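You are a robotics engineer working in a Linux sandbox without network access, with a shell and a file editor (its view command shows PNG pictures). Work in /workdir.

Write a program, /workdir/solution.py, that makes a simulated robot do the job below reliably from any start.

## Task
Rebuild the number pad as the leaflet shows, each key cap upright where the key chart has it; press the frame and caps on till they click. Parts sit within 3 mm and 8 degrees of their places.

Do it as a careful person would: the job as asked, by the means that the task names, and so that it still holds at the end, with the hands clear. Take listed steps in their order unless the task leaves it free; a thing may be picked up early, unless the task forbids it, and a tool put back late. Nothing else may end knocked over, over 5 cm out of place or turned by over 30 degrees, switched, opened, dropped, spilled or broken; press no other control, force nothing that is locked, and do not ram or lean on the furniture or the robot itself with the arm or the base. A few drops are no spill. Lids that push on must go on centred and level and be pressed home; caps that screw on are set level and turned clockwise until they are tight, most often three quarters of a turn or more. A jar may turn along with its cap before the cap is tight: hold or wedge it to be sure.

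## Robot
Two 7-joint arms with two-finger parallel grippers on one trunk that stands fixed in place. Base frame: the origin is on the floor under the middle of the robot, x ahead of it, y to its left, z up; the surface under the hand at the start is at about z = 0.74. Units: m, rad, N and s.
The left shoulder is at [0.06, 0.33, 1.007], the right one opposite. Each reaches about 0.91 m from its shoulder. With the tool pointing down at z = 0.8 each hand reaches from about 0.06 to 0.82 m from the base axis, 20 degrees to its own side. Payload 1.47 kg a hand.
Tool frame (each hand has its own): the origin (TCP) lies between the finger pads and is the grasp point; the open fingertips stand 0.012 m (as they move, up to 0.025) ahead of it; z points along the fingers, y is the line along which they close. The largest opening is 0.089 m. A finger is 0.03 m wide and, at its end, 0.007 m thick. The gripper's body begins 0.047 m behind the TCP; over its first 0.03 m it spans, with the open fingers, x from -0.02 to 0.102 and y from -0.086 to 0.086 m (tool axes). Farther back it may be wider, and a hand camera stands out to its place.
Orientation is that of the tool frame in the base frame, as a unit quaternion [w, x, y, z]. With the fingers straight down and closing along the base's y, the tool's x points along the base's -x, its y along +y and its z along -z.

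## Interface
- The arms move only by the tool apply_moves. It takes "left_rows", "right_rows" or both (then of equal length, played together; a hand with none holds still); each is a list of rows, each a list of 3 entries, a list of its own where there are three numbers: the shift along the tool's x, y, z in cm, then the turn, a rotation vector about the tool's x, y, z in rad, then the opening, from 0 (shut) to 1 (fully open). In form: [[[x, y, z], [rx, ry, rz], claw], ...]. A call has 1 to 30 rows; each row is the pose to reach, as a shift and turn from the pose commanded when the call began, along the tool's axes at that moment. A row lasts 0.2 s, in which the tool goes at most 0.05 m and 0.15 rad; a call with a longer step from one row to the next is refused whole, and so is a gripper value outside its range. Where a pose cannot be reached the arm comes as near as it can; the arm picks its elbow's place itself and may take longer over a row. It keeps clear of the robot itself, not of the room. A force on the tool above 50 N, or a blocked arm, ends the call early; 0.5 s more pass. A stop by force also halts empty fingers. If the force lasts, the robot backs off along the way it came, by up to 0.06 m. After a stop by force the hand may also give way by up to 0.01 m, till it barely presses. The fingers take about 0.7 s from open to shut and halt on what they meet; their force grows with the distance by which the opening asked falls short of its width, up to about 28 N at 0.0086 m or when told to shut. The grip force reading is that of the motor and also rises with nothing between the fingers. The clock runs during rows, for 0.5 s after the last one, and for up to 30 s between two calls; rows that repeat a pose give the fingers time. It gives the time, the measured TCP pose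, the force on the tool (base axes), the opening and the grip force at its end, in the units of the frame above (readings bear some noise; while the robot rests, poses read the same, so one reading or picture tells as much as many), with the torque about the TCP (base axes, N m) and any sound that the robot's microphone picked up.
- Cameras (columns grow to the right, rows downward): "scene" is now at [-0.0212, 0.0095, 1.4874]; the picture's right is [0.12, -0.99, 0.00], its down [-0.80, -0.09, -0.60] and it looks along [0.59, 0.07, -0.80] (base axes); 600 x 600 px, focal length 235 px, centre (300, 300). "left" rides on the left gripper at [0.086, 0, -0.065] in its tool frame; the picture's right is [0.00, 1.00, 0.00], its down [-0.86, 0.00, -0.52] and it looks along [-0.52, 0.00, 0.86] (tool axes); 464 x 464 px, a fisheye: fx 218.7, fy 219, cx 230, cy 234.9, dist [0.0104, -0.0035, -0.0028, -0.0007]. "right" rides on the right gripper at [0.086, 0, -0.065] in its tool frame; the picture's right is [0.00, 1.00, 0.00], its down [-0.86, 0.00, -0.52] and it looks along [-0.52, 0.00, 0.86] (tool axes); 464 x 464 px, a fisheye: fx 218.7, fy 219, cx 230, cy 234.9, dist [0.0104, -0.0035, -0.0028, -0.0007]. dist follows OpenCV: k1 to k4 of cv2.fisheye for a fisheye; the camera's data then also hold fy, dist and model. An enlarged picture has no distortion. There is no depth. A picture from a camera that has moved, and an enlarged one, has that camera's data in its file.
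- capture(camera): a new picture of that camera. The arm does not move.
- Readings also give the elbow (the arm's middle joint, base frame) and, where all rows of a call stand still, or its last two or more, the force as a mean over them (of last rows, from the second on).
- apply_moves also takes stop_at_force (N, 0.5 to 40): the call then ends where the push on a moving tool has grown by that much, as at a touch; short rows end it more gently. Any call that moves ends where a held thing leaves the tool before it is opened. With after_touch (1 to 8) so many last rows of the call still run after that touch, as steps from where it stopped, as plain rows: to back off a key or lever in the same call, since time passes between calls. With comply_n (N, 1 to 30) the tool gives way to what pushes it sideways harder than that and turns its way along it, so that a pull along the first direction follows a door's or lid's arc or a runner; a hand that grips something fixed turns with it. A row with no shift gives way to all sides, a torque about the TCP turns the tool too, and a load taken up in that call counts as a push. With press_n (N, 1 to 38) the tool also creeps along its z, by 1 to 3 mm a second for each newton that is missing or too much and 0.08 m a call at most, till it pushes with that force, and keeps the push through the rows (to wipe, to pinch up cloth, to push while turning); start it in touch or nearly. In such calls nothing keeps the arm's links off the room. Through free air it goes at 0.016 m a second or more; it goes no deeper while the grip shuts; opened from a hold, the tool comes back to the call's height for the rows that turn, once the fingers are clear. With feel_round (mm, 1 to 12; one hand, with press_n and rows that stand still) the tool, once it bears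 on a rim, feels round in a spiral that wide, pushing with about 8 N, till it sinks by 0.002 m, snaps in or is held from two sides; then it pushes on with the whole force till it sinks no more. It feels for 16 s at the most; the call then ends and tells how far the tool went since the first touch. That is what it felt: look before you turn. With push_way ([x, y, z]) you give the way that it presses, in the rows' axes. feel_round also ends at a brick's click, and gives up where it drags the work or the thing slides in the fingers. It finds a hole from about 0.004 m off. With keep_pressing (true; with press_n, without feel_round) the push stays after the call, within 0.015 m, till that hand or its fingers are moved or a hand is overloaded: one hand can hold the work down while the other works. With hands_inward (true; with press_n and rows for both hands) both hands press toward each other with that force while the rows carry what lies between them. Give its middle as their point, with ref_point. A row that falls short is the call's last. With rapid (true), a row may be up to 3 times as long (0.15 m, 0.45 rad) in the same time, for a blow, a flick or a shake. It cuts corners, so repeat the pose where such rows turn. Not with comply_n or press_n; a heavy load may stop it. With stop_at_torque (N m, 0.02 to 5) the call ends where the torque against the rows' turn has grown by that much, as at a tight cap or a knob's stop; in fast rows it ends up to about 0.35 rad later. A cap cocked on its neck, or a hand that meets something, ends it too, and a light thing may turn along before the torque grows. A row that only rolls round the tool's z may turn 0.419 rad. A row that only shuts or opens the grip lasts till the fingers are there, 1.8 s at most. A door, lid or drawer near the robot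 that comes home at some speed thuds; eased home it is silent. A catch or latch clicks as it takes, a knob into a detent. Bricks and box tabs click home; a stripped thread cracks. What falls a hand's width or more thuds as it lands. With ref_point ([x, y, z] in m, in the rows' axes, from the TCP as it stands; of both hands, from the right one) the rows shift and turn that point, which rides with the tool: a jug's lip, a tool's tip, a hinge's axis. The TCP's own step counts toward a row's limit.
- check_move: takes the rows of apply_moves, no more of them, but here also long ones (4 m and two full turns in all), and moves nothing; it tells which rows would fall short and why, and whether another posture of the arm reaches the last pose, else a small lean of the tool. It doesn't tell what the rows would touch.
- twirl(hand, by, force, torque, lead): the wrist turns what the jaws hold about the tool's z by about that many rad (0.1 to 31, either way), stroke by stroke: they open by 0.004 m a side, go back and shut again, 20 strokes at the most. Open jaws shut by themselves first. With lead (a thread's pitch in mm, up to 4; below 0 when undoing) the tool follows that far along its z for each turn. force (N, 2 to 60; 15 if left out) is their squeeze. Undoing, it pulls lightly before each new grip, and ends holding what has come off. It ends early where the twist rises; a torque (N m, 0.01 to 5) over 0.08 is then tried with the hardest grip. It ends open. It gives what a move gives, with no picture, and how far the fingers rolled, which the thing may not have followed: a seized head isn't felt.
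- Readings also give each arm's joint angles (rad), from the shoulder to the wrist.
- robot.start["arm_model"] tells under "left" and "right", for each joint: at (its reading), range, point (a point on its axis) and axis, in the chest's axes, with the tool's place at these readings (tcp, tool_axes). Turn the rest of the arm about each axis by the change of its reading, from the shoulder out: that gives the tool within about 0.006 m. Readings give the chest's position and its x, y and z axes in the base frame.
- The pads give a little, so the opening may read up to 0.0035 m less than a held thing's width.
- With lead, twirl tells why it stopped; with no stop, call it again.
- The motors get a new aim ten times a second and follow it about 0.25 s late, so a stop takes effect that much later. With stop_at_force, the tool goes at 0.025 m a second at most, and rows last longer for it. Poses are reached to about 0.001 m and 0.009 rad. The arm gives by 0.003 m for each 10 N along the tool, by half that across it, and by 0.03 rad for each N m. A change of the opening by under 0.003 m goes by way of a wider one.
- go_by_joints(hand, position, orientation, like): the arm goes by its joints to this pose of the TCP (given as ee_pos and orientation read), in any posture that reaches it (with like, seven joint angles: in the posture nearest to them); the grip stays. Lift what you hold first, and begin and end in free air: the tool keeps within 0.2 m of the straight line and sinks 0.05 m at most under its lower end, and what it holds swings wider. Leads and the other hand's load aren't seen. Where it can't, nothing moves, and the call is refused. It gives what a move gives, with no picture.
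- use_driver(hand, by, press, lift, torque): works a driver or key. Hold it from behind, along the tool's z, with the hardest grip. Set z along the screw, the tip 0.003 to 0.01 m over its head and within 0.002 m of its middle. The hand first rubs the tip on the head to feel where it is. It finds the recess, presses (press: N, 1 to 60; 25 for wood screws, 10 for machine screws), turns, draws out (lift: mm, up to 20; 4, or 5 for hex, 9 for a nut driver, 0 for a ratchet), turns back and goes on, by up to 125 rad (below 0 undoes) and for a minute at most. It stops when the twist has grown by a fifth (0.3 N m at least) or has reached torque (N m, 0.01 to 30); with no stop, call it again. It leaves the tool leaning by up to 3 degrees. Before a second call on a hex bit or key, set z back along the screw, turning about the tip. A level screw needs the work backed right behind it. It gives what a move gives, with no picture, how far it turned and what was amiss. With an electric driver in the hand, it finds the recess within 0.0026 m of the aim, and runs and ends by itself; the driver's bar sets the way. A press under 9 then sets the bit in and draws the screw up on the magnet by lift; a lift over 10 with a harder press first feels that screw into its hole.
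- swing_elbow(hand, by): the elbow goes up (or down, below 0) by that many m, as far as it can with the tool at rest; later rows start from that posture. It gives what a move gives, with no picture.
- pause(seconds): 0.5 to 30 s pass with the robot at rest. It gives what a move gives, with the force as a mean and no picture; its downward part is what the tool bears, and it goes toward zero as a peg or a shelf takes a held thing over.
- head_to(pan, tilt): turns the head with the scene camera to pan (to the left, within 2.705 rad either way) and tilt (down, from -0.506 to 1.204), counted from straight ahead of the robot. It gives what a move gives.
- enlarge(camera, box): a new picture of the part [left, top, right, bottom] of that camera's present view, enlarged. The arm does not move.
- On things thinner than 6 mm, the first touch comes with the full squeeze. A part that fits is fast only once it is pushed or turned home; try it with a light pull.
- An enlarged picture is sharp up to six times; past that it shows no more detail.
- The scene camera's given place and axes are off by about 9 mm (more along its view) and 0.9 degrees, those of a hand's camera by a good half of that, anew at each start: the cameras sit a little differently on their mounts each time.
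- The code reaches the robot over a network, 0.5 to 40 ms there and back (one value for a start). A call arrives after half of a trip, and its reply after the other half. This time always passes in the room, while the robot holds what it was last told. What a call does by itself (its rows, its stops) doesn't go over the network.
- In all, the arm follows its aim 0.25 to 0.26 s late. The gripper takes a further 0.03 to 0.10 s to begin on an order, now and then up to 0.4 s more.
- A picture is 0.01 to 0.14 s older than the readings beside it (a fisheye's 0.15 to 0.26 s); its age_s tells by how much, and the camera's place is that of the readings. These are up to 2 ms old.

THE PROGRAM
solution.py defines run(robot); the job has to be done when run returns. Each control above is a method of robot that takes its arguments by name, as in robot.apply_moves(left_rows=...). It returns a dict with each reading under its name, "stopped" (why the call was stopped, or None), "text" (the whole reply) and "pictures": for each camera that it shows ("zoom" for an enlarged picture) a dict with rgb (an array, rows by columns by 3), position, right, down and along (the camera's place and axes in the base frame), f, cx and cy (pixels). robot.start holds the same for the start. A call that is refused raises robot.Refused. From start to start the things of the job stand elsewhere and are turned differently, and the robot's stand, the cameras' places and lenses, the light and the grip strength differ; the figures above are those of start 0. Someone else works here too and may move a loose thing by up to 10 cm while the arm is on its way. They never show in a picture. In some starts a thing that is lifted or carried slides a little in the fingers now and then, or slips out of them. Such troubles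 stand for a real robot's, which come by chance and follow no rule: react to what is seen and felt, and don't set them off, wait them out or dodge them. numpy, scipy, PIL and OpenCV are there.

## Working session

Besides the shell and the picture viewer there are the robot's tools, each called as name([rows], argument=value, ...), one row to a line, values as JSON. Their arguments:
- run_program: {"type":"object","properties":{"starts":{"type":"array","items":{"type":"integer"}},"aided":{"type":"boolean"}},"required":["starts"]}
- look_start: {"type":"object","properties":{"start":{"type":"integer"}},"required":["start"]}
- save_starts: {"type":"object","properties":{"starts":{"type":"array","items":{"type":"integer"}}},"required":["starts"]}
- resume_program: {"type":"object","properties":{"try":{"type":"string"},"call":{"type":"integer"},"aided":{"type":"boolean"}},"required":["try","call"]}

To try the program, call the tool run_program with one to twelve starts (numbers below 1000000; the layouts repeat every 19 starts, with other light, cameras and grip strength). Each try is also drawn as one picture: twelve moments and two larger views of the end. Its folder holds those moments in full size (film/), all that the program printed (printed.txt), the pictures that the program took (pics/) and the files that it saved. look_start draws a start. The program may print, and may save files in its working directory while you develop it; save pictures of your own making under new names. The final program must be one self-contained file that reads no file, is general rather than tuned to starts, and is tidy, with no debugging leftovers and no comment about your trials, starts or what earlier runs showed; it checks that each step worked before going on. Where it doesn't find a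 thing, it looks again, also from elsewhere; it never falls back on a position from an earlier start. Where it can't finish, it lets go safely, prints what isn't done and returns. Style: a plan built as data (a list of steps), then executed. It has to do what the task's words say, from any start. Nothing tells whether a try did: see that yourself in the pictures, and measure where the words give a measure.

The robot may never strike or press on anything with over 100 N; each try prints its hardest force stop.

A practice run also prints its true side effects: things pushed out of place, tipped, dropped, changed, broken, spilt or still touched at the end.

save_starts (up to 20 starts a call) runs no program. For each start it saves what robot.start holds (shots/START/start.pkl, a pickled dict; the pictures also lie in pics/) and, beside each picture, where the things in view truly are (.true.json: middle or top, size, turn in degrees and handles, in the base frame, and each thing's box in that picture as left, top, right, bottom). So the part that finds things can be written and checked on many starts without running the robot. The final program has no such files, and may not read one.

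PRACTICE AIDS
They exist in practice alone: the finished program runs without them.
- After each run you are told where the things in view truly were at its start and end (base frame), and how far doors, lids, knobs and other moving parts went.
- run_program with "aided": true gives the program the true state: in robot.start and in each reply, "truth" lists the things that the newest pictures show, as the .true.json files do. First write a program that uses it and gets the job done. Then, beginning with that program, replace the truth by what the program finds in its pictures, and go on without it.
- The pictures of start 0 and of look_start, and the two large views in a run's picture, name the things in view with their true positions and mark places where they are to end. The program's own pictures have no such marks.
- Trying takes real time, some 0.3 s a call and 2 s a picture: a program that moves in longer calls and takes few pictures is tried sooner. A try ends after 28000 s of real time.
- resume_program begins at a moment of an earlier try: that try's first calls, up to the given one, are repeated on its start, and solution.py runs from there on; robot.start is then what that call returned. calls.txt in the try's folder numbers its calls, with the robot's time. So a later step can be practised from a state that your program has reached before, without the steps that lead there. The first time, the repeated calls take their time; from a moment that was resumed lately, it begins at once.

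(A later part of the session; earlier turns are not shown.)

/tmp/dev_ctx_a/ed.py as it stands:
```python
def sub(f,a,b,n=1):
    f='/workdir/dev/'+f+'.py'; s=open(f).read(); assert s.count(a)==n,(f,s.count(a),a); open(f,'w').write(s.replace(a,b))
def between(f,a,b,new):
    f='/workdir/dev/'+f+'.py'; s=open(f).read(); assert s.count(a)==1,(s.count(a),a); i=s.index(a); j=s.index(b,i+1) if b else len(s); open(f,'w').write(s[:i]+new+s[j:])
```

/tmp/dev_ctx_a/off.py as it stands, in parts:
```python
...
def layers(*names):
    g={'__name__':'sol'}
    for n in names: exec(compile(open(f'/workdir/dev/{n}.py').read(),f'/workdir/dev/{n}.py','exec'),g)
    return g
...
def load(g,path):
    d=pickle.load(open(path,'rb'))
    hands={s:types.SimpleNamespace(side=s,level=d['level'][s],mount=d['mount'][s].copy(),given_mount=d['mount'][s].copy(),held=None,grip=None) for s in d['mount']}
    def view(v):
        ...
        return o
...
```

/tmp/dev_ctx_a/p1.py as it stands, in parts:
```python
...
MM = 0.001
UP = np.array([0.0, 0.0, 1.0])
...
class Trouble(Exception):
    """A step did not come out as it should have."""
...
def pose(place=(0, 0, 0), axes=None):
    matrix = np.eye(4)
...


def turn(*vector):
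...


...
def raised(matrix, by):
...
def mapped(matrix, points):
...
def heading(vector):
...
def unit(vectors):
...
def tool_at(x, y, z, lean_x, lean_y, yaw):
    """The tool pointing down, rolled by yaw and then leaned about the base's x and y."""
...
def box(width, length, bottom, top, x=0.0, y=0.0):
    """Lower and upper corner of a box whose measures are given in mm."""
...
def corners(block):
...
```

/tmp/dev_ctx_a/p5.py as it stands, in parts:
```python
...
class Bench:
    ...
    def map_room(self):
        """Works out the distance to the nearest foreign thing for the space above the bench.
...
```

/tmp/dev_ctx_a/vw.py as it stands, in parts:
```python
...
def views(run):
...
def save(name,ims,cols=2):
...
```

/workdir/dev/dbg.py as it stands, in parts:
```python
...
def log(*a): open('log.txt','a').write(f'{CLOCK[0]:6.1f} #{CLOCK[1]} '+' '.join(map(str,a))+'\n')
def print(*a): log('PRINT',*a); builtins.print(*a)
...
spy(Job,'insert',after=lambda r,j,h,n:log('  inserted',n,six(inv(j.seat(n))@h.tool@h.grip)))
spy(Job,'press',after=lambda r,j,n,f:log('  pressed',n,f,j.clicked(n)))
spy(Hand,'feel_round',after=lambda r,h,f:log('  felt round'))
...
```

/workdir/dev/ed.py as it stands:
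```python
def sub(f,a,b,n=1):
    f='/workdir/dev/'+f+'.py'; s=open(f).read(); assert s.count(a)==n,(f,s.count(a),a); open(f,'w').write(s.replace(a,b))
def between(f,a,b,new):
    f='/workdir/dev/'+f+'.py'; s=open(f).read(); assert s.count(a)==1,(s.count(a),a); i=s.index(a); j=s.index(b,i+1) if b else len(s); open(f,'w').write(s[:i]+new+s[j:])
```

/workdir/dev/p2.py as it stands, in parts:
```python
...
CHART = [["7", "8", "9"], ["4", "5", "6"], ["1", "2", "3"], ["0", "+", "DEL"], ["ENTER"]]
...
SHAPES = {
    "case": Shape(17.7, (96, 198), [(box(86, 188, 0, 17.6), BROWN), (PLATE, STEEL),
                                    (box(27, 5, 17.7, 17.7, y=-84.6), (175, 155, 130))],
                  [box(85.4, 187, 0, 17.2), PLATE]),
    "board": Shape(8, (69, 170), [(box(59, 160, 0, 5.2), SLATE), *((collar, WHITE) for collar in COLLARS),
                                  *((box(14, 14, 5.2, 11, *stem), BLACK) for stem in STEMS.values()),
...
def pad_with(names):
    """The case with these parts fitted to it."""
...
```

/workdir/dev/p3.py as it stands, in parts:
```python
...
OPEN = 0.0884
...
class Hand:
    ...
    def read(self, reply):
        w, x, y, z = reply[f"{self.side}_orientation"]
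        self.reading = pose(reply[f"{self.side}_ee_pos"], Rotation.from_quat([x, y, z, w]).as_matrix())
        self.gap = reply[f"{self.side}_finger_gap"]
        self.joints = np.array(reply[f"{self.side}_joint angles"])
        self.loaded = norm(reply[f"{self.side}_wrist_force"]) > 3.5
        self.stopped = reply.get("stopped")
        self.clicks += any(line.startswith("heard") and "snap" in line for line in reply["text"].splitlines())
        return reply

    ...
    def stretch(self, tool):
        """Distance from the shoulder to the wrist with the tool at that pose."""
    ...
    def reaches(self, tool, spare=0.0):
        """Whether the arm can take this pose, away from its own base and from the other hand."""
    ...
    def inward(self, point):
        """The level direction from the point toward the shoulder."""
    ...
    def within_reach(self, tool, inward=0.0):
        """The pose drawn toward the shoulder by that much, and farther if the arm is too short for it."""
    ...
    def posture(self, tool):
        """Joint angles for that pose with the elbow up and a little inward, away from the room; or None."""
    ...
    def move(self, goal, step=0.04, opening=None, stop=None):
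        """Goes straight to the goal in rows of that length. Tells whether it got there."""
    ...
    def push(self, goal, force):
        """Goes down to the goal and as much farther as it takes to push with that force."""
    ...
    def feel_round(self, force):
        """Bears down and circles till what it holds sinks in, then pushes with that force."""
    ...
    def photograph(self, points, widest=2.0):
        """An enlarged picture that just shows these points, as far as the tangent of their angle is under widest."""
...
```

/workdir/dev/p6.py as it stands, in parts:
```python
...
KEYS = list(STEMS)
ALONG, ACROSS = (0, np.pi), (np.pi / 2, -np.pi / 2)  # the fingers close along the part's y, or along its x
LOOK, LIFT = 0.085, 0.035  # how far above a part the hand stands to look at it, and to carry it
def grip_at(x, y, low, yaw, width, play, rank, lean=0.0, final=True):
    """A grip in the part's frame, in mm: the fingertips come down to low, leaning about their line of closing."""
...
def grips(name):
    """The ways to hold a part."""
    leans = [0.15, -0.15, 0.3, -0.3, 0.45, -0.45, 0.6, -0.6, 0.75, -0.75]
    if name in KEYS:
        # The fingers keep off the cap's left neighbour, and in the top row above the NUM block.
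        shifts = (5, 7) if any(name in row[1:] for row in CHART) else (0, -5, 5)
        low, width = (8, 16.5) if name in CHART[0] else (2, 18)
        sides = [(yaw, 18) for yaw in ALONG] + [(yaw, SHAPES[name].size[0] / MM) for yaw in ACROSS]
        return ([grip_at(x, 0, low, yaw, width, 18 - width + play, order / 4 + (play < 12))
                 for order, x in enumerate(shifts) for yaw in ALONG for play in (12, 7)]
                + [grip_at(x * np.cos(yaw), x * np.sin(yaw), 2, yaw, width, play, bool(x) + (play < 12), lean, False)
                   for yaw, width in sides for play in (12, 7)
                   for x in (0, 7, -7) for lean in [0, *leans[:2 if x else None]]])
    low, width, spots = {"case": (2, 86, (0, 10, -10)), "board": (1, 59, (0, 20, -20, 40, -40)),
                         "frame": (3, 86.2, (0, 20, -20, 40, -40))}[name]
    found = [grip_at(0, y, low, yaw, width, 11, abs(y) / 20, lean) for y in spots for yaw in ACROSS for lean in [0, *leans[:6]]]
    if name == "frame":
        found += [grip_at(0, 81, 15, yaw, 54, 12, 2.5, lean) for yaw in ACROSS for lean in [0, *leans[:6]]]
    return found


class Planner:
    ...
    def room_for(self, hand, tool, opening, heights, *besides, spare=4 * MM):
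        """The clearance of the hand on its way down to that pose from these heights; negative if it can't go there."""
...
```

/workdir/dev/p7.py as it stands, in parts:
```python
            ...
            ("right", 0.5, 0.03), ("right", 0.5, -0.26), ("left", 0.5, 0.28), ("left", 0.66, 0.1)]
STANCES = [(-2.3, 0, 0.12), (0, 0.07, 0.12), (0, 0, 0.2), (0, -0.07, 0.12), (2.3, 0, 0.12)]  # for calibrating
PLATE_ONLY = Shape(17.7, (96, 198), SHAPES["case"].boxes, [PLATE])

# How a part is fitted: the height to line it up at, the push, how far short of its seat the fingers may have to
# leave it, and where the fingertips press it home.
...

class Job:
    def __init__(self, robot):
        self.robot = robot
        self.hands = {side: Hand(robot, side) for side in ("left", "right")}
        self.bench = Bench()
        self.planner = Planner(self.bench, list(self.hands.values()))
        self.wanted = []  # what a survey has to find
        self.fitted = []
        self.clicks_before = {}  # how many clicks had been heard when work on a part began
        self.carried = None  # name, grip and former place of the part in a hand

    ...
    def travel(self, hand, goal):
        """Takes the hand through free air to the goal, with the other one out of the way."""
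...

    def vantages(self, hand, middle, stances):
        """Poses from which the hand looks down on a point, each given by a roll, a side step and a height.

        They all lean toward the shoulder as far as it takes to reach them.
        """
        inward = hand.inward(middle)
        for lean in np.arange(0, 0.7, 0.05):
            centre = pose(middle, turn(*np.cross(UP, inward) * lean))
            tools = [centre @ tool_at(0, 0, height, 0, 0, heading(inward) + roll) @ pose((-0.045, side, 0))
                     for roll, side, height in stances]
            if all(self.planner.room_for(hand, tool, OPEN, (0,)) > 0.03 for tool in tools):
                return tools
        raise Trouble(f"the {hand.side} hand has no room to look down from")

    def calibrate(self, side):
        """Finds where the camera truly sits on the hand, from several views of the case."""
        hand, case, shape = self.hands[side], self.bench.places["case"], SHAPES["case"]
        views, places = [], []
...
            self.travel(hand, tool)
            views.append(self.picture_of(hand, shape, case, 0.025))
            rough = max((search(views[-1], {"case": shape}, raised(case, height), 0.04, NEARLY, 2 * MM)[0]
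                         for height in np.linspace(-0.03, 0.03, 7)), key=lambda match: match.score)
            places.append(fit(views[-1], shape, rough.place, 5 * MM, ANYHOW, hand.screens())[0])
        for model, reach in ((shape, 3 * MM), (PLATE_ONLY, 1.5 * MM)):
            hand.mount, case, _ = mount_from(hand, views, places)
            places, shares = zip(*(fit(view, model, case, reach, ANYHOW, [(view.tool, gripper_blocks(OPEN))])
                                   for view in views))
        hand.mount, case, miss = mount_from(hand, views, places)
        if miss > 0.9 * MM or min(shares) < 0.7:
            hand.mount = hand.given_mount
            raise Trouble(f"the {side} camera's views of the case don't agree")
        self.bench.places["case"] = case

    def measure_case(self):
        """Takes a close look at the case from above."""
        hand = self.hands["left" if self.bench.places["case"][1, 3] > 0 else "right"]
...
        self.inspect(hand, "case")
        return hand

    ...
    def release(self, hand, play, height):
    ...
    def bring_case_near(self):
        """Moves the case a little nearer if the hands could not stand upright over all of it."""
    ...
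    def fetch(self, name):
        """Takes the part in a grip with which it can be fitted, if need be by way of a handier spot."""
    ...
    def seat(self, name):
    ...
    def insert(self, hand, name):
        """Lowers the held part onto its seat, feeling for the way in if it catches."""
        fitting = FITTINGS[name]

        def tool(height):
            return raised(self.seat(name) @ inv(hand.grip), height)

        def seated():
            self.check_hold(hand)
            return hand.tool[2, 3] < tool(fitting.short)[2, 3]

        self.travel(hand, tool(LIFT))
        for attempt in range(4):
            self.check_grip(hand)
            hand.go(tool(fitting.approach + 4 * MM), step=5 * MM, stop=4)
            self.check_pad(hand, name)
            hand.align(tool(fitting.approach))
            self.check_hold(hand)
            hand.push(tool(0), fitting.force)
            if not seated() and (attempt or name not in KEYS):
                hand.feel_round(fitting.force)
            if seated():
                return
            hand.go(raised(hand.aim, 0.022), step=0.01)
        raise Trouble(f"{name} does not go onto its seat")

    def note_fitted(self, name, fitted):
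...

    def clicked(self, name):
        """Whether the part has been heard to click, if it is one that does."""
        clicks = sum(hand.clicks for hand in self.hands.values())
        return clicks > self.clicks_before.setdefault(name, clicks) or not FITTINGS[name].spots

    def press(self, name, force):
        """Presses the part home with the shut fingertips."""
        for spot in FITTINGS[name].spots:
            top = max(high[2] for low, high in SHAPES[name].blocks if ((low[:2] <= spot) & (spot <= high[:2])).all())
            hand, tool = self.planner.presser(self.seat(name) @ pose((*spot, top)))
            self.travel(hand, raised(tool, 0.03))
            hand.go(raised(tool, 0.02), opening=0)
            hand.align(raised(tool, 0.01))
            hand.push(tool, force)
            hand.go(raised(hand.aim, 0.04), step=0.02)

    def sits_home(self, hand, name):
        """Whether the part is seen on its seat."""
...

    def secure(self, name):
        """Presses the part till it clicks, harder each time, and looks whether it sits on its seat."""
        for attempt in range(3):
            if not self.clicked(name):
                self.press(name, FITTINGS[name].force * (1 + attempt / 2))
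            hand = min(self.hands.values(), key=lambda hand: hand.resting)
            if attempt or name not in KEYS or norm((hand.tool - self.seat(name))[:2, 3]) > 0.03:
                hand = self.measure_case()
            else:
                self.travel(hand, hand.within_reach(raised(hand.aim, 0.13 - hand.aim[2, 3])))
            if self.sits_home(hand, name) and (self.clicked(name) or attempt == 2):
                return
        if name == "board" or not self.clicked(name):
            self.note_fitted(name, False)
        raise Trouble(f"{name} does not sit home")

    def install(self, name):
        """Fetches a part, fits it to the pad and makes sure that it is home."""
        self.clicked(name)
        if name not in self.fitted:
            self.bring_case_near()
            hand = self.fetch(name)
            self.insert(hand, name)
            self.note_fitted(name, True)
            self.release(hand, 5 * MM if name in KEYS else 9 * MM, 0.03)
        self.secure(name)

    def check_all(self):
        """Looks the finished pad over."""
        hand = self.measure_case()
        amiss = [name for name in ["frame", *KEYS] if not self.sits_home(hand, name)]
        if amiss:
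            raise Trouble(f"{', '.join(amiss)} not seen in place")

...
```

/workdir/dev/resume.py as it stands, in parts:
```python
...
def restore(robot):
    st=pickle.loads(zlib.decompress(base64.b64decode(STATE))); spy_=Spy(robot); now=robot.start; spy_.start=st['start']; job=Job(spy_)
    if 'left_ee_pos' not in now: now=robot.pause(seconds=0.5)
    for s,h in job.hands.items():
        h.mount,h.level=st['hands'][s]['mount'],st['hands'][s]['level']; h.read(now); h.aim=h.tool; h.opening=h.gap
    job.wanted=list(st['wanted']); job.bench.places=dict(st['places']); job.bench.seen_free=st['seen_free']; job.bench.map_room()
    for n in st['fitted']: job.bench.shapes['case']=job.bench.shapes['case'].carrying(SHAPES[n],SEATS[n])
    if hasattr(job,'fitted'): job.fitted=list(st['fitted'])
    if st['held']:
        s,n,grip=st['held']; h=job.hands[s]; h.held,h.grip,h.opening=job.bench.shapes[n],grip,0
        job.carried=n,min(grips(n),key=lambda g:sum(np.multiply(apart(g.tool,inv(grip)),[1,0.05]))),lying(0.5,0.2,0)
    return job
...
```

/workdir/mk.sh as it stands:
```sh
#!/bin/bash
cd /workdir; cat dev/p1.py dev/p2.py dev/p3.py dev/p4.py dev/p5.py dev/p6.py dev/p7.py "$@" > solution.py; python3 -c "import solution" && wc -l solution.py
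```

```bash
cd /workdir && grep -h -o "heard: [a-z, ]*" runs/0[12]*/log.txt | sort | uniq -c; for f in runs/024_start*/log.txt runs/019_start*/log.txt; do awk -v f=$f '/inserted/{n=$4} /pop/{print f,$2,"after",n}' $f; done; python3 dev/tr.py 024_start49 367 386; python3 dev/tr.py 024_start54 395 402 | head -0; grep "inserted\|pressed\|home" runs/024_start54/log.txt | sed -n 12,40p | cut -c1-120
```

```text
     32 heard: pop
    232 heard: snap
     15 heard: snap, snap
      2 heard: thud
runs/024_start45/log.txt #566 after 3
runs/024_start45/log.txt #594 after 3
runs/024_start47/log.txt #339 after 9
runs/024_start47/log.txt #380 after 5
runs/024_start47/log.txt #487 after 2
runs/024_start47/log.txt #548 after 3
runs/024_start48/log.txt #391 after 4
runs/024_start48/log.txt #555 after 3
runs/024_start48/log.txt #618 after 0
runs/024_start49/log.txt #386 after 9
runs/024_start49/log.txt #397 after 9
runs/024_start49/log.txt #408 after 9
runs/024_start49/log.txt #510 after 5
runs/024_start49/log.txt #711 after 0
runs/024_start49/log.txt #769 after +
runs/024_start50/log.txt #786 after +
runs/024_start50/log.txt #863 after ENTER
runs/024_start51/log.txt #317 after 4
runs/024_start51/log.txt #541 after 0
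runs/024_start53/log.txt #388 after 4
runs/024_start53/log.txt #493 after 2
runs/024_start53/log.txt #564 after 3
runs/024_start54/log.txt #375 after 5
runs/024_start54/log.txt #403 after 6
runs/024_start54/log.txt #532 after 3
runs/024_start56/log.txt #560 after 1
runs/024_start56/log.txt #594 after 3
runs/024_start56/log.txt #639 after 0
runs/019_start40/log.txt #601 after 1
runs/019_start41/log.txt #660 after 0
      > grip share 0.98 [ 5.1 -0.8 -2.3  0.5 -0.6  0.3] gap 15.7
#368  {: (3, [-0.48, -0.11, 1.36], [-0.008, -0.01, 0.006], 0.0), stop: 4} r [0.5368, 0.0232, 0.8194] F [0.2, -0.4, 0.1] g 0.0157 
      > pad share 0.98 [-0.1  0.1  0.  -0.   0.  -0.1] grain 0.38
#371  {: (1, [-0.03, -0.01, 0.37], [0.0, -0.001, 0.004], 0.0)} r [0.5363, 0.0227, 0.8165] F [0.4, -0.3, 0.0] g 0.0157 
#372  {: (1, [-0.0, 0.03, 0.02], [0.0, -0.001, 0.003], 0.0)} r [0.5364, 0.0227, 0.8167] F [-0.5, -0.7, 0.3] g 0.0157 
      > align off [-0.5  0.1  0.6]
#373  {: (15, [0.03, 0.01, 2.19], [-0.002, 0.002, -0.002], 0.0), stop: 9} r [0.5378, 0.0227, 0.809] F [-0.6, -0.6, 1.9] g 0.0157  stopped in row 11the force on the tool 
#375  {: (3, [-0.02, 0.02, -2.2], [0.0, 0.0, 0.0], 0.0)} r [0.5376, 0.023, 0.8301] F [-0.1, -1.2, 0.1] g 0.0157 
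      > grip share 1.00 [ 5.  -0.6 -2.5  1.  -1.8  0.6] gap 15.7
#378  {: (3, [0.05, -0.1, 1.02], [-0.009, -0.024, 0.0], 0.0), stop: 4} r [0.5357, 0.0225, 0.8198] F [0.9, -0.3, -0.9] g 0.0157 
      > pad share 0.97 [ 0.3  0.2  0.  -0.   0.   0. ] grain 0.38
#381  {: (1, [0.08, 0.03, 0.37], [0.0, 0.001, -0.002], 0.0)} r [0.5364, 0.0239, 0.817] F [1.2, 0.0, 0.4] g 0.0157 
#382  {: (15, [0.06, -0.03, 2.19], [0.0, 0.001, -0.001], 0.0), stop: 9} r [0.5381, 0.0238, 0.8089] F [-0.3, 0.3, 0.8] g 0.0157  stopped in row 11the force on the tool 
#384  {: (5, [0, 0, 0], [0, 0, 0], 0.0), press_n: 9, feel_round: 3} r [0.5378, 0.0283, 0.8047] F [1.2, 0.2, 0.6] g 0.0157 snap stopped in row 5 it sank and bears agai
      > felt round
#386  {: (3, [-0.06, 0.06, -2.2], [0.0, 0.0, 0.0], 0.0)} r [0.5386, 0.0279, 0.827] F [0.2, -0.2, -0.1] g 0.0157 pop
      > apply_moves   ['heard: pop']
 401.1 #317   pressed 9 9.0 True
 402.9 #320   home 9 True ('0.86', array([ 0.1,  0.1, -0. , -0. ,  0. , -3.6]))
 433.0 #342   inserted 4 [-0.2  0.1  0.6  0.2 -0.1 -0.2]
 438.8 #349   home 4 True ('0.99', array([ 0. , -0.1, -0. , -0. , -0. ,  0.6]))
 465.7 #372   inserted 5 [ 0.  -0.3 -0.2  0.4 -0.2 -0. ]
 471.6 #379   home 5 True ('1.00', array([ 0.2, -0.1, -0. , -0. , -0. , -3.7]))
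 496.6 #400   inserted 6 [-0.1 -0.1  0.2  0.2  0.1 -0.2]
 502.9 #407   home 6 True ('0.87', array([-0.1, -0.1, -0. ,  0. ,  0. , -0.3]))
 554.4 #449   inserted 1 [-0.1  0.7  2.4  0.2  0.5 -0. ]
 567.9 #461   pressed 1 9.0 True
 569.8 #464   home 1 True ('0.96', array([-0.1, -0. , -0. ,  0. , -0. ,  1.9]))
 616.8 #501   inserted 2 [ 0.6  0.1  0.8 -0.1 -0.1 -0.3]
 622.5 #508   home 2 True ('0.94', array([-0. ,  0. , -0. , -0. , -0. ,  0.4]))
 652.6 #529   inserted 3 [-0.4  0.1 -0.  -0.1  0.1 -0.1]
 658.3 #536   home 3 True ('0.82', array([ 0. , -0.1, -0. , -0. ,  0. , -3.2]))
 683.4 #556   inserted 0 [-0.4 -0.4  0.4 -0.1  0.1 -0.2]
 697.2 #568   pressed 0 9.0 True
 699.1 #571   home 0 True ('0.97', array([-0. ,  1. , -0. , -0. ,  0. ,  2.6]))
 723.6 #592   inserted + [-0.2  0.3  2.5 -0.2 -0.  -0.1]
 736.7 #604   pressed + 9.0 True
 738.6 #607   home + True ('0.82', array([-0. ,  0.9,  0. , -0. ,  0. ,  0.7]))
 762.7 #628   inserted DEL [-0.1  0.5  2.4  0.2  0.1 -0.2]
 768.8 #635   home DEL True ('1.00', array([ 0.3, -0. , -0. , -0. , -0. , -0.2]))
 797.1 #658   inserted ENTER [ 0.1 -0.1  0.4  0.2 -0.1  0.1]
 808.4 #668   pressed ENTER 9.0 True
 810.3 #671   home ENTER True ('0.97', array([-0. , -0.1, -0. , -0. ,  0. ,  0.6]))
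 821.5 #680   home frame True ('0.81', array([ 0.1, -0.3, -0. ,  0. , -0. ,  0. ]))
 821.5 #681   home 7 True ('0.93', array([ 0.2,  0.2,  0. ,  0. , -0. ,  1.2]))
 821.5 #682   home 8 True ('0.94', array([ 0.1,  0.1,  0. , -0. , -0. ,  0.8]))Exception ignored on flushing sys.stdout:
BrokenPipeError: [Errno 32] Broken pipe
```

```bash
cd /workdir && cat > /tmp/a.py <<'EOF'
import re,glob,sys
for f in sorted(glob.glob('runs/024_start*/log.txt')):
    L=open(f).read().split('\n'); out=[]; cur=None; seq=''
    for l in L:
        if 'PICK' in l:
            n=l.split()[3]
            if n!=cur: 
                if cur and cur not in('board','frame','case'): out.append(f'{cur}:{seq}')
                cur=n; seq=''
        if 'heard' in l: seq+=''.join({'snap':'S','pop':'P','thud':'T'}[w] for w in re.findall('snap|pop|thud',l.split('heard')[1]))
        if 'inserted' in l: seq+='i%.1f'%float(l.split('[')[1].split()[2].strip(']'))
        if 'pressed' in l: seq+='_p'
    out.append(f'{cur}:{seq}')
    print(f[-10:-8],' '.join(out))
EOF
python3 /tmp/a.py; python3 dev/tr.py 024_start45 562 570;python3 dev/tr.py 024_start47 336 342; python3 dev/tr.py 024_start54 371 377
```

```text
39 None:
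42 7:i2.9S_p 8:i3.9S_p 9:i3.6S_p 4:Si0.2 5:i1.4S_p 6:i2.3S_p 1:i1.0S_p 2:Si1.4 3:i2.1S_p 0:i1.1S_p +:i2.1S_p DEL:i2.4S_p ENTER:i2.6S_p
45 7:i4.2S_p 8:i3.7S_p 9:i3.7S_p 4:i1.0S_p 5:i0.9S_p 6:Si-0.3 1:i2.8S_p 2:i0.5S_p 3:Si0.5P 0:SPi1.0 +:i1.2SS_p DEL:Si2.7 ENTER:i2.8S_p
47 7:i3.8S_p 8:i3.4S_p 9:i3.8S_p 4:SPi0.3 5:Si0.5P 6:i2.9S_p 1:SSi-0.5 2:SSi-0.3P 3:Si0.6 0:SPi0.5 +:Si-0.0S DEL:i0.6S_p ENTER:i0.8S_p
48 7:i3.7S_p 8:i3.8S_p 9:i3.6S_p 4:i2.6S_p 5:SPi0.3 6:i0.6SS_p 1:i2.5S_p 2:Si0.1 3:Si-0.1P 0:i1.0S_p +:SPi1.1 DEL:Si2.3 ENTER:SSi-0.6
49 7:i3.6S_p 8:i3.2S_p 9:i3.5S_p 4:SPSPSPi2.7 5:Si-0.1P 6:Si0.4 1:Si2.8 2:Si2.1 3:Si-0.1 0:SSi-0.0P +:SSi-0.2P DEL:Si-0.0 ENTER:SSi0.1
50 6: 0: 7:i3.7S_p 8:i3.9S_p 9:i3.5S_p 4:Si0.7 5:i2.0S_p 6:i0.4S_p 1:i2.8S_p 2:i2.2S_p 3:Si-0.2 0:Si-0.1 +:Si0.5P DEL:Si1.7 ENTER:SSi0.6PS
51 7:i3.5S_p 8:i3.7S_p 9:i3.9S_p 4:Si0.5P 5:i2.7SS_p 6:i2.3S_p 1:Si1.3 2:i0.9S_p 3:Si1.7 0:Si0.9P +:i1.4SS_p DEL:i2.7S_p ENTER:i0.8S_p
52 7:i4.2S_p 8:i3.8S_p 9:i3.7S_p 4:Si1.7 5:i1.2S_p 6:
53 7:i3.9S_p 8:i3.7S_p 9:i3.6S_p 4:Si0.0 5:SPi0.5 6:Si0.3 1:Si-0.2 2:SSi-0.4P 3:Si0.7 0:SPi0.6 +:SSi-0.0 DEL:Si0.9 ENTER:Si0.6
54 7:i3.4S_p 8:i3.5S_p 9:i3.7S_p 4:Si0.6 5:Si-0.2P 6:Si0.2P 1:i2.4S_p 2:Si0.8 3:SSi-0.0P 0:i0.4S_p +:i2.5S_p DEL:Si2.4 ENTER:i0.4S_p
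56 7:i3.8S_p 8:i3.9S_p 9:i4.0S_p 4:Si0.8 5:i2.2S_p 6:i2.5S_p 1:i0.3S_p 2:SPi0.5 3:Si0.0P 0:Si-0.3P +:SSi0.1 DEL:Si0.9 ENTER:i0.8S_p
#562  {: (1, [-0.02, -0.03, 0.01], [-0.0, -0.003, 0.0], 0.0)} r [0.5933, -0.0462, 0.8125] F [0.3, 0.3, -0.1] g 0.0175 
#563  {: (1, [-0.03, -0.02, -0.06], [-0.001, 0.002, 0.0], 0.0)} r [0.5931, -0.0468, 0.814] F [-0.5, -0.7, 0.2] g 0.0175 
#564  {: (15, [0.02, -0.02, 2.18], [0.0, 0.001, 0.0], 0.0), stop: 9} r [0.5924, -0.0466, 0.7989] F [0.0, 0.3, 1.3] g 0.0175 snap stopped in row 15the force on the tool 
      > inserted 3 [-0.2 -0.4  0.5  0.   0.2 -0.1]
#566  {: (1, [0.0, 0.0, 0.0], [0.0, 0.0, -0.0], 0.255)} r [0.5917, -0.0466, 0.7994] F [-2.7, -0.8, 1.8] g 0.0223 pop
      > apply_moves   ['heard: pop']
#568  {: (3, [0.0, 0.0, -2.0], [0.0, 0.0, -0.0], 0.255)} r [0.5924, -0.0479, 0.8182] F [0.4, -0.5, -0.9] g 0.0231 
#569  {: (1, [0.0, 0.0, -1.0], [0.0, 0.0, -0.0], 0.255)} r [0.5923, -0.0465, 0.8281] F [-0.3, -0.1, 0.1] g 0.0231 
#570 go_by_joints {hand: , position: [0.5921867831521133, -0.046847622272146665, 0.8705999 r [0.5924, -0.0464, 0.8703] F [0.2, -0.3, 0.9] g 0.0231 
#336  {: (1, [-0.05, 0.01, 0.42], [0.0, -0.001, 0.005], 0.0)} l [0.4601, -0.0014, 0.8136] F [-0.2, -0.1, -0.3] g 0.0174 
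#337  {: (1, [-0.02, 0.01, -0.0], [0.0, -0.001, -0.001], 0.0)} l [0.4599, -0.0014, 0.8136] F [0.0, -0.8, -0.8] g 0.0174 
#338  {: (15, [-0.0, 0.0, 2.16], [0.0, -0.001, -0.001], 0.0), stop: 9} l [0.4592, -0.001, 0.7986] F [-1.1, 0.3, 0.1] g 0.0174 snap stopped in row 15the force on the tool 
#339 pause {seconds: 0.5} l [0.4594, -0.001, 0.7989] F [-0.1, 0.2, 0.6] g 0.0174 pop
      > pause   ['heard: pop']
      > inserted 4 [ 0.1 -0.5  0.3 -0.1  0.1 -0.1]
#340  {: (1, [-0.0, 0.0, 0.0], [-0.0, 0.0, -0.0], 0.253)} l [0.4583, -0.0011, 0.7989] F [-3.1, 0.6, 2.3] g 0.0221 
#342  {: (3, [0.0, 0.0, -2.0], [-0.0, 0.0, 0.0], 0.253)} l [0.4596, -0.0009, 0.8193] F [0.3, 0.7, 0.0] g 0.0229 
#371  {: (15, [0.04, -0.05, 2.16], [-0.0, -0.003, -0.001], 0.0), stop: 9} r [0.6103, 0.044, 0.7994] F [0.1, 0.0, 0.5] g 0.0173 snap stopped in row 15the force on the tool 
      > inserted 5 [ 0.  -0.3 -0.2  0.4 -0.2 -0. ]
#373  {: (1, [0.0, 0.0, 0.0], [-0.0, 0.0, -0.0], 0.252)} r [0.6086, 0.0444, 0.7996] F [-1.8, -0.8, 1.0] g 0.0222 
#375  {: (3, [0.0, 0.0, -2.0], [-0.0, 0.0, 0.0], 0.252)} r [0.6101, 0.0434, 0.8191] F [0.6, 0.6, -0.7] g 0.0224 pop
      > apply_moves   ['heard: pop']
#376  {: (1, [0.0, -0.0, -1.0], [-0.0, 0.0, -0.0], 0.252)} r [0.609, 0.0429, 0.829] F [0.8, 0.6, -0.6] g 0.0224 
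#377 go_by_joints {hand: , position: [0.6093092084405282, 0.04323087815279315, 0.870899999 r [0.6093, 0.0433, 0.8701] F [-1.3, -0.8, 0.1] g 0.0224 
```

```bash
cd /workdir && cat >> dev/vw.py <<'EOF'
def job_at(run,call=10**9):
    C=pickle.load(open(f'/workdir/runs/{run}/ckpt.pkl','rb')); c=[c for c in C if c['call']<=call][-1]
    job=Job(types.SimpleNamespace(start=C[0]['start']))
    for s,h in job.hands.items(): h.mount,h.level=c['hands'][s]['mount'],c['hands'][s]['level']; h.reading=raised(h.rest,h.level); h.joints=h.posture(h.rest); h.aim=h.tool
    job.wanted=list(c['wanted']); job.fitted=[n for n in c['fitted']]; job.bench.places=dict(c['places']); job.bench.seen_free=c['seen_free']; job.bench.map_room(); job.bench.shapes['case']=pad_with(tuple(job.fitted))
    return job
EOF
cat > /tmp/a.py <<'EOF'
import sys; sys.path.insert(0,'/workdir/dev')
from vw import *
job=job_at('024_start39',45); hand=job.hands['left']; middle=job.bench.places['case'][:3,3]; inward=hand.inward(middle)
for lean in np.arange(0,0.7,0.1):
    centre = pose(middle, turn(*np.cross(UP, inward) * lean))
    tools = [centre @ tool_at(0, 0, height, 0, 0, heading(inward) + roll) @ pose((-0.045, side, 0)) for roll, side, height in STANCES]
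    print(round(lean,1),[(round(job.planner.room_for(hand,t,OPEN,(0,)),3),round(hand.stretch(t),2),round(norm(t[:2,3]-[0.28,-0.27]),2)) for t in tools].__repr__().replace('np.float64',''))
cv2.imwrite('/tmp/o.png',cv2.resize(job.bench.seen_free.T[::-1,::-1].astype(np.uint8)*255,None,fx=1.5,fy=1.5))
EOF
python3 /tmp/a.py
```

```text
0.0 [(-1.0, (0.64), (0.23)), (-1.0, (0.57), (0.11)), ((0.204), (0.59), (0.18)), ((0.207), (0.57), (0.25)), (-1.0, (0.64), (0.17))]
0.1 [((0.184), (0.61), (0.23)), (-1.0, (0.54), (0.11)), ((0.224), (0.54), (0.18)), ((0.194), (0.54), (0.25)), (-1.0, (0.61), (0.17))]
0.2 [((0.198), (0.57), (0.22)), (-1.0, (0.5), (0.11)), ((0.24), (0.5), (0.18)), ((0.181), (0.5), (0.25)), (-1.0, (0.57), (0.16))]
0.3 [((0.214), (0.53), (0.22)), (-1.0, (0.46), (0.11)), ((0.223), (0.45), (0.18)), ((0.166), (0.46), (0.25)), (-1.0, (0.53), (0.16))]
0.4 [((0.199), (0.5), (0.22)), (-1.0, (0.43), (0.11)), ((0.208), (0.41), (0.19)), ((0.077), (0.43), (0.25)), (-1.0, (0.5), (0.15))]
0.5 [((0.184), (0.47), (0.22)), (-1.0, (0.4), (0.11)), ((0.189), (0.37), (0.19)), ((0.073), (0.4), (0.25)), (-1.0, (0.47), (0.15))]
0.6 [(-1.0, (0.44), (0.21)), (-1.0, (0.38), (0.12)), ((0.17), (0.33), (0.2)), ((0.07), (0.38), (0.25)), (-1.0, (0.44), (0.15))]
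```

```bash
cd /workdir && cat > /tmp/f.py <<'EOF'
import sys; sys.path.insert(0,'/workdir/dev')
from ed import *
sub('p3','''        self.clicks += any(line.startswith("heard") and "snap" in line for line in reply["text"].splitlines())
''','''        heard = " ".join(line for line in reply["text"].splitlines() if line.startswith("heard"))
        self.clicks += heard.count("snap") - heard.count("pop")  # a pop is a catch letting go again
''')
between('p6','        # The fingers keep off','        return ([grip_at(x, 0','''        # The fingers keep off the cap's left neighbour, and high enough to clear the row behind.
        shifts = (5, 7) if any(name in row[1:] for row in CHART) else (0, -5, 5)
        low, width = 8 if name in CHART[0] else 6, 16.5
        sides = [(yaw, 18) for yaw in ALONG] + [(yaw, SHAPES[name].size[0] / MM) for yaw in ACROSS]
''')
between('p7','STANCES = ','PLATE_ONLY','''STANCES = [(-2.3, -0.045, 0, 0.12), (0, -0.045, 0.07, 0.12), (0, -0.045, 0, 0.2), (0, -0.045, -0.07, 0.12),
           (2.3, -0.045, 0, 0.12)]  # for calibrating
''')
between('p7','# How a part is fitted','class Job','''# How a part is fitted: the height to line it up at, the push, how far short of its seat the fingers may leave it,
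# and where the fingertips press it home.
Fitting = namedtuple("Fitting", "approach force short spots")
FITTINGS = {"board": Fitting(0.012, 9, 3 * MM, []), "frame": Fitting(0.021, 16, 3.3 * MM, [(0, 0.081), (0, -0.083)]),
            **{key: Fitting(0.015, 9, (6 if key in CHART[0] else 4) * MM, [(0, 0)]) for key in KEYS}}


''')
between('p7','    def vantages(','    def calibrate(','''    def stand_over(self, hand, middle, roll, ahead, side, height):
        """Takes the hand to look down on a point, leaning and stepping aside as far as it takes to get there."""
        inward, away = hand.inward(middle), unit((middle - hand.rest[:3, 3] * [1, -1, 1]) * [1, 1, 0])
        for lean, shift in sorted(itertools.product(np.arange(0, 0.7, 0.05), np.arange(0, 0.13, 0.02)),
                                  key=lambda pair: pair[0] + 4 * pair[1]):
            tool = (pose(middle + shift * away, turn(*np.cross(UP, inward) * lean))
                    @ tool_at(0, 0, height, 0, 0, heading(inward) + roll) @ pose((ahead, side, 0)))
            if self.planner.room_for(hand, tool, OPEN, (0,)) > 0.03:
                return self.travel(hand, tool)
        raise Trouble(f"the {hand.side} hand has no room to look down from")

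''')
sub('p7','''        for tool in self.vantages(hand, case[:3, 3], STANCES):
            self.travel(hand, tool)
''','''        for stance in STANCES:
            self.stand_over(hand, case[:3, 3], *stance)
''')
sub('p7','self.travel(hand, self.vantages(hand, self.bench.places["case"][:3, 3], [(0, 0, 0.15)])[0])','self.stand_over(hand, self.bench.places["case"][:3, 3], 0, -0.045, 0, 0.15)')
sub('p7','''            hand.push(tool(0), fitting.force)
            if not seated()''','''            if name in KEYS:
                hand.move(tool(1.5 * MM), step=1.5 * MM, stop=4)
            else:
                hand.push(tool(0), fitting.force)
            if not seated()''')
sub('p7','hand.feel_round(fitting.force)','hand.feel_round(fitting.force)')
between('p7','    def clicked(','    def press(','''    def clicks_owing(self):
        """How many of the fitted parts have not been heard to click, or have been heard to come loose."""
        return sum(name != "board" for name in self.fitted) - sum(hand.clicks for hand in self.hands.values())

''')
sub('p7','''        self.clicks_before = {}  # how many clicks had been heard when work on a part began
''','')
between('p7','    def secure(','    def check_all(','''    def secure(self, name):
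        """Presses the part till it clicks, and the others too if a click is owing; then looks how it sits."""
        for attempt in range(3):
            for part in self.fitted[::-1] if attempt else [name]:
                if self.clicks_owing() > 0 or not attempt and name in KEYS:
                    self.press(part, FITTINGS[part].force * (1 + attempt / 2))
            hand = min(self.hands.values(), key=lambda hand: hand.resting)
            if attempt or name not in KEYS:
                hand = self.measure_case()
            else:
                self.travel(hand, hand.within_reach(raised(hand.aim, 0.13 - hand.aim[2, 3])))
            if self.sits_home(hand, name) and self.clicks_owing() <= 0:
                return
        if name != "frame" or self.clicks_owing() > 0:
            self.note_fitted(name, False)
        raise Trouble(f"{name} does not sit home")

    def install(self, name):
        """Fetches a part, fits it to the pad and makes sure that it is home."""
        if name not in self.fitted:
            self.bring_case_near()
            hand = self.fetch(name)
            self.insert(hand, name)
            self.note_fitted(name, True)
            self.release(hand, 4 * MM if name in KEYS else 9 * MM, 0.03)
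        self.secure(name)

''')
sub('dbg',"j.clicked(n)","j.clicks_owing()")
sub('resume',"    if st['held']:","    job.hands['left'].clicks=sum(n!='board' for n in job.fitted); job.hands['right'].clicks=0\n    if st['held']:")
EOF
python3 /tmp/f.py && ./mk.sh dev/dbg.py; grep "PICK" runs/024_start51/log.txt; python3 dev/tr.py 024_start52 380 400 | head -30
```

```text
1403 solution.py
 178.2 #128 PICK board left cost 0.8 rank 0.0 final [613.5 166. ]
 205.0 #156 PICK frame left cost 0.6 rank 0.0 final [515.9 280.4]
 235.2 #183 PICK 7 left cost 1.6 rank 0.2 final [ 579.6 -105.4]
 275.2 #218 PICK 8 left cost 0.5 rank 0.0 final [410.2  45.6]
 318.6 #253 PICK 9 left cost 3.8 rank 0.0 final [636.8 -38.5]
 355.1 #285 PICK 4 left cost 0.3 rank 0.0 final [380.2 -70.1]
 394.7 #321 PICK 5 right cost 1.1 rank 0.2 final [ 562.3 -148.1]
 456.1 #374 PICK 6 right cost 0.9 rank 0.0 final [ 603.5 -255.6]
 502.7 #414 PICK 1 right cost 0.6 rank 0.0 final [ 418.1 -170.2]
 536.3 #447 PICK 2 right cost 1.3 rank 0.0 final [ 689.2 -223.9]
 580.5 #487 PICK 3 right cost 0.5 rank 0.0 final [ 631.6 -167.2]
 609.8 #514 PICK 0 right cost 0.3 rank 0.0 final [432.3 122.9]
 643.5 #545 PICK + right cost 5.5 rank 3.0 stage [679.9 -22.6]
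 670.1 #563 PICK + right cost 2.1 rank 0.0 final [680. -50.]
 713.9 #597 PICK DEL right cost 0.5 rank 0.0 final [ 481.  -147.7]
 753.1 #634 PICK ENTER right cost 2.6 rank 0.2 final [574.2 -31.8]
      > rec ['7', '8'] [397.4  39. ] ('5', 1.13, array([-0.1,  0.4, -0. , -0. , -0. ,  0.6])) grain 0.11
      > home 5 True ('0.93', array([-0.1, -0.4, -0. , -0. , -0. , -5.1]))
      > PICK 6 left cost 1.0 rank 0.0 final [453.8 -90.9]
#382 go_by_joints {hand: , position: [0.42578744268366486, -0.028506304035559704, 0.861291 l [0.4259, -0.0287, 0.8611] F [-1.3, 0.7, 0.3] g 0.0001 
#383 go_by_joints {hand: , position: [0.4558810857479178, -0.09541159221016361, 0.85240000 l [0.4561, -0.0953, 0.852] F [0.3, 0.8, -0.6] g 0.0001 
      > rec ['6', '1'] [453.8 -90.9] ('6', 1.15, array([ 0.5, -0.5, -0. ,  0. , -0. ,  0.8])) grain 0.12
#386  {: (2, [-0.05, -0.04, 5.3], [-0.0, -0.0, -0.014], 0.339)} l [0.4561, -0.0942, 0.798] F [0.2, 0.1, -0.2] g 0.0299 
#387  {: (2, [-0.07, -0.05, 1.43], [-0.001, 0.001, -0.0], 0.339)} l [0.4559, -0.0953, 0.7847] F [0.4, 0.5, -0.9] g 0.0299 
#388  {: (1, [-0.03, -0.02, 0.02], [-0.001, 0.001, -0.0], 0.339)} l [0.4559, -0.0965, 0.7839] F [-0.4, -0.3, 0.1] g 0.0299 
#389  {: (7, [0.03, 0.0, 1.67], [-0.001, 0.001, -0.0], 0.339), stop: 4} l [0.4551, -0.0977, 0.7679] F [0.5, 0.1, -0.8] g 0.0299 
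#390  {: (1, [0.0, -0.0, -0.0], [-0.0, 0.0, 0.0], 0.0)} l [0.4553, -0.0978, 0.7682] F [0.4, 0.4, 1.4] g 0.0177 
#392  {: (3, [0.11, 0.09, -3.45], [0.0, -0.004, -0.0], 0.0)} l [0.4559, -0.0966, 0.8019] F [0.6, -0.2, 0.5] g 0.0177 
      > picked True gap 17.7
#393 go_by_joints {hand: , position: [0.4558998924557772, -0.09659974408378422, 0.83050010 l [0.4561, -0.0966, 0.8298] F [-0.4, 0.2, -0.4] g 0.0177 
#394 go_by_joints {hand: , position: [0.4150719646596063, -0.0246525228407673, 0.831951282 l [0.4146, -0.025, 0.8322] F [0.3, -1.0, -0.1] g 0.0003  stopped (left hanthe held thing left th
      > PRINT Trouble while trying to press on the cap 6: the left arm stopped (left hand): the held thing left the tool; the commanded pose is now 
      > RECOVER
#396  {: (1, [0.0, -0.0, -0.82], [0.0, 0.0, 0.0], 0.0)} l [0.4132, -0.0249, 0.8401] F [-0.4, -0.7, 0.2] g 0.0003 
#398 go_by_joints {hand: , position: [0.47440629313071286, 0.07223681907973173, 0.91147969 l [0.4748, 0.0723, 0.912] F [0.3, 0.3, 0.0] g 0.0003 
#399 go_by_joints {hand: , position: [0.5356233551938916, 0.16947070329145697, 0.983151779 l [0.5361, 0.1697, 0.9836] F [1.2, -0.1, 0.0] g 0.0003 
#400 go_by_joints {hand: , position: [0.5968526097889331, 0.2666592379810647, 1.0546666759 l [0.5967, 0.2664, 1.0552] F [-0.9, -0.3, 0.7] g 0.0003 
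```

```bash
cd /workdir && cat > dev/e_drop.py <<'EOF'

AROUND=[(roll,0.03,0,0.11) for roll in (-2.3,-0.8,0.8,2.3)]
def drop(job,name,xy,rng):
    hand=job.fetch(name); case=job.bench.places['case']; grip=job.carried[1]
    above=raised(case@pose((*xy,0.031))@grip.tool,LIFT)
    for yaw in (rng.uniform(-0.6,0.6),0):
        goal=above@pose(axes=turn(0,0,yaw))
        if hand.reaches(goal): break
    job.travel(hand,hand.within_reach(goal)); job.release(hand,0.012,0.04); job.wanted.remove(name)
    return hand
def experiment(job):
    rng=np.random.default_rng(SEED)
    for name in FIRST: job.install(name)
    strays=[]
    for name,xy in DROPS:
        drop(job,name,np.array(xy)*MM+rng.normal(0,2*MM,2),rng); case=job.bench.places['case']
        hand=job.measure_case(); case=job.bench.places['case']; middle=case[:3,3]+UP*0.03
        known=[job.seat(n)[:2,3] for n in job.fitted if n in KEYS]+[p[:2,3] for n,p in job.bench.places.items() if n in KEYS]+strays
        t=job.robot.capture(camera=hand.side)['truth']; t=t['things'] if isinstance(t,dict) else t
        t=[x for x in t if x['name']=='key cap']; x=max(t,key=lambda x:min(norm(np.array(x['centre'][:2])-k) for k in known))
        strays.append(np.array(x['centre'][:2])); c=np.array(x['centre'])-UP*0.74
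        print(name,(mapped(inv(case),c)*1000).round(),x['tilt'],x['yaw'])
        for st in AROUND:
            job.stand_over(hand,middle,*st)
            for kind,pts in (('wide',mapped(case,corners(box(130,230,0,45)))),('zoom',corners(box(56,56,-15,15))*(1.5 if name=='ENTER' else 1)+c)):
                hand.photograph(pts); DUMP[-1].update(kind=kind,stray=name,truth=x,fitted=list(job.fitted))
EOF
(echo "SEED=1; FIRST=['1','2']; DROPS=[('+',(0,-28)),('3',(20,2)),('DEL',(-10,45)),('0',(-18,-50)),('ENTER',(10,-62))]"; cat dev/e_drop.py) > /tmp/e1.py; python3 dev/mkres.py 024_start51 414 /tmp/e1.py
```

```text
1450 solution.py
checkpoint 414 ('pick_up', '1')
```

resume_program(try="024_start51", call=414, aided=true)

```text
start 51: the program ran to its end; ended at 796 s after 271 calls; force stops 0; side effects: none; picture: runs/025_start51/film.png
truly, at the start (base frame, m): keypad case middle [0.625, 0.056, 0.753], turned -91.0 degrees; switch board middle [0.614, 0.166, 0.746], turned -88.0 degrees; top frame middle [0.516, 0.28, 0.752], turned -82.0 degrees; key cap middle [0.58, -0.106, 0.746], turned -75.0 degrees; key cap middle [0.411, 0.045, 0.746], turned 22.0 degrees; key cap middle [0.637, -0.039, 0.746], turned -21.0 degrees; key cap middle [0.381, -0.07, 0.746], turned -63.0 degrees; key cap middle [0.563, -0.148, 0.746], turned 158.0 degrees; key cap middle [0.604, -0.256, 0.746], turned 132.0 degrees; key cap middle [0.419, -0.171, 0.746], turned -30.0 degrees; key cap middle [0.69, -0.224, 0.746], turned 103.0 degrees; key cap middle [0.632, -0.168, 0.746], turned -122.0 degrees; key cap middle [0.433, 0.123, 0.746], turned -89.0 degrees; key cap middle [0.68, -0.023, 0.746], turned 41.0 degrees; key cap middle [0.481, -0.148, 0.746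], turned -115.0 degrees; key cap middle [0.575, -0.032, 0.746], turned 53.0 degrees
truly, at the end (base frame, m): keypad case middle [0.625, 0.056, 0.753], turned -91.0 degrees; switch board middle [0.625, 0.057, 0.763], turned -91.0 degrees; top frame middle [0.625, 0.056, 0.771], turned -90.0 degrees; key cap middle [0.683, 0.076, 0.778], turned -90.0 degrees; key cap middle [0.683, 0.056, 0.778], turned -91.0 degrees; key cap middle [0.683, 0.037, 0.778], turned -91.0 degrees; key cap middle [0.654, 0.076, 0.778], turned -91.0 degrees; key cap middle [0.653, 0.056, 0.778], turned -91.0 degrees; key cap middle [0.653, 0.037, 0.778], turned -90.0 degrees; key cap middle [0.624, 0.076, 0.778], turned -91.0 degrees; key cap middle [0.624, 0.057, 0.778], turned -90.0 degrees; key cap middle [0.638, 0.038, 0.772], turned -90.0 degrees; key cap middle [0.574, 0.075, 0.77], turned -95.0 degrees; key cap middle [0.605, 0.047, 0.777], turned -124.0 degrees; key cap middle [0.669, 0.064, 0.786], turned 0.0 degrees; key cap middle [0.56, 0.049, 0.78], turned -63.0 degrees
+ [ 10. -19.  37.] 66 -124.0
3 [19. 14. 32.] 92 -90.0
DEL [-8. 45. 46.] 49 0.0
0 [-18. -51.  30.] 0 -95.0
ENTER [  8. -64.  40.] 19 -63.0
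```

```bash
cd /workdir && python3 dev/tr.py 025_start51 18 36 | cut -c1-170; grep "inserted\|heard\|pressed\|home\|grip share" runs/025_start51/log.txt | cut -c1-150; cat > /tmp/a.py <<'EOF'
import sys; sys.path.insert(0,'/workdir/dev')
from vw import *
V=[v for v in views('025_start51') if 'kind' in v.d]
Z=[v for v in V if v.d['kind']=='zoom']
save('/tmp/o.png',[cv2.resize(v.rgb.astype(np.uint8),(340,340),interpolation=cv2.INTER_AREA) for v in Z],4)
save('/tmp/o2.png',[v.rgb.astype(np.uint8) for v in V if v.d['kind']=='wide'][-4:],2)
EOF
python3 /tmp/a.py
```

```text
#18  {: (4, [0.05, -0.04, 1.58], [-0.003, -0.021, 0.004], 0.0), stop: 4} r [0.6235, 0.0764, 0.822] F [-0.2, -0.7, -0.5] g 0.0169 
      > pad share 0.98 [-0.7  0.2 -0.  -0.   0.   0.1] grain 0.36
#21  {: (1, [0.05, 0.01, 0.41], [-0.0, 0.001, -0.001], 0.0)} r [0.6231, 0.0764, 0.8178] F [0.0, 0.2, 0.0] g 0.0169 
#22  {: (10, [0.04, 0.02, 1.35], [-0.0, 0.001, -0.0], 0.0), stop: 4} r [0.6236, 0.0766, 0.804] F [-0.1, -0.5, 0.4] g 0.0169 
      > inserted 1 [ 0.1  0.   1.2 -0.  -0.1 -0. ]
#23  {: (1, [-0.0, 0.0, 0.0], [0.0, 0.0, -0.0], 0.236)} r [0.6235, 0.0766, 0.8039] F [0.0, -0.6, 0.0] g 0.0212 
#25  {: (3, [0.0, 0.0, -2.0], [0.0, 0.0, -0.0], 0.236)} r [0.6243, 0.0772, 0.824] F [-0.1, 0.1, 0.1] g 0.0212 
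#26  {: (1, [0.0, 0.0, -1.0], [0.0, 0.0, -0.0], 0.236)} r [0.6239, 0.0769, 0.8335] F [0.1, 0.1, -0.2] g 0.0212 
#27  {: (1, [-0.11, 0.01, -0.46], [0.003, 0.022, -0.004], 0.236)} r [0.6234, 0.0764, 0.8382] F [0.0, 0.0, -0.1] g 0.0212 
#28  {: (1, [-0.02, 0.03, 0.99], [0.001, -0.002, -0.002], 0.0)} r [0.6251, 0.0759, 0.8289] F [0.2, -0.2, 0.2] g 0.0001 
#29  {: (2, [0.01, -0.06, 1.02], [0.001, -0.002, -0.002], 0.0)} r [0.6237, 0.0758, 0.8185] F [0.2, 0.4, -0.1] g 0.0001 
#30  {: (12, [0.02, 0.01, 1.66], [0.001, 0.002, 0.002], 0.0), stop: 9.0} r [0.6243, 0.0763, 0.8083] F [-0.1, -0.3, 1.4] g 0.0001 snap stopped in row 12the force on the to
#32  {: (3, [-0.01, 0.0, -4.0], [0.0, 0.0, 0.0], 0.0)} r [0.6236, 0.076, 0.8479] F [-1.0, 0.9, 1.0] g 0.0001 
      > pressed 1 9.0 0
#33 go_by_joints {hand: , position: [0.62395, 0.07615, 0.8706999999999999]} r [0.6242, 0.0758, 0.8701] F [-0.5, -0.5, -0.5] g 0.0001 
      > rec ['7', '8'] [624.   76.1] ('1', 1.14, array([-0.2, -0.2, -0. , -0. , -0. ,  0.2])) grain 0.11
      > home 1 True ('0.99', array([-0.2, -0.2, -0. , -0. , -0. ,  0.2]))
      > PICK 2 right cost 1.0 rank 0.0 final [ 689.2 -223.9]
#36 go_by_joints {hand: , position: [0.6451176420226687, -0.022288203092592523, 0.86610734 r [0.6451, -0.0226, 0.8664] F [-0.4, 0.2, 0.2] g 0.0001 
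 516.0 #17   grip share 1.00 [-0.2  0.3 -0.2 -0.2  1.2  0.2] gap 16.9
 521.5 #22   inserted 1 [ 0.1  0.   1.2 -0.  -0.1 -0. ]
 531.2 #30     apply_moves STOP stopped in row 12 (right hand): the force on the tool changed by as much as was asked; the commanded pose now  ['heard
 533.4 #32   pressed 1 9.0 0
 535.1 #35   home 1 True ('0.99', array([-0.2, -0.2, -0. , -0. , -0. ,  0.2]))
 554.1 #51   grip share 0.94 [-0.7 -0.  -0.1  0.1  0.8 -0.1] gap 16.5
 560.2 #57   inserted 2 [-0.3 -0.3  1.6 -0.1  0.3  0.1]
 571.9 #68     apply_moves STOP stopped in row 12 (right hand): the force on the tool changed by as much as was asked; the commanded pose now  ['heard
 574.0 #70   pressed 2 9.0 0
 576.5 #73   home 2 True ('0.93', array([ 0.4,  0.6, -0. ,  0. ,  0. ,  1.4]))
```

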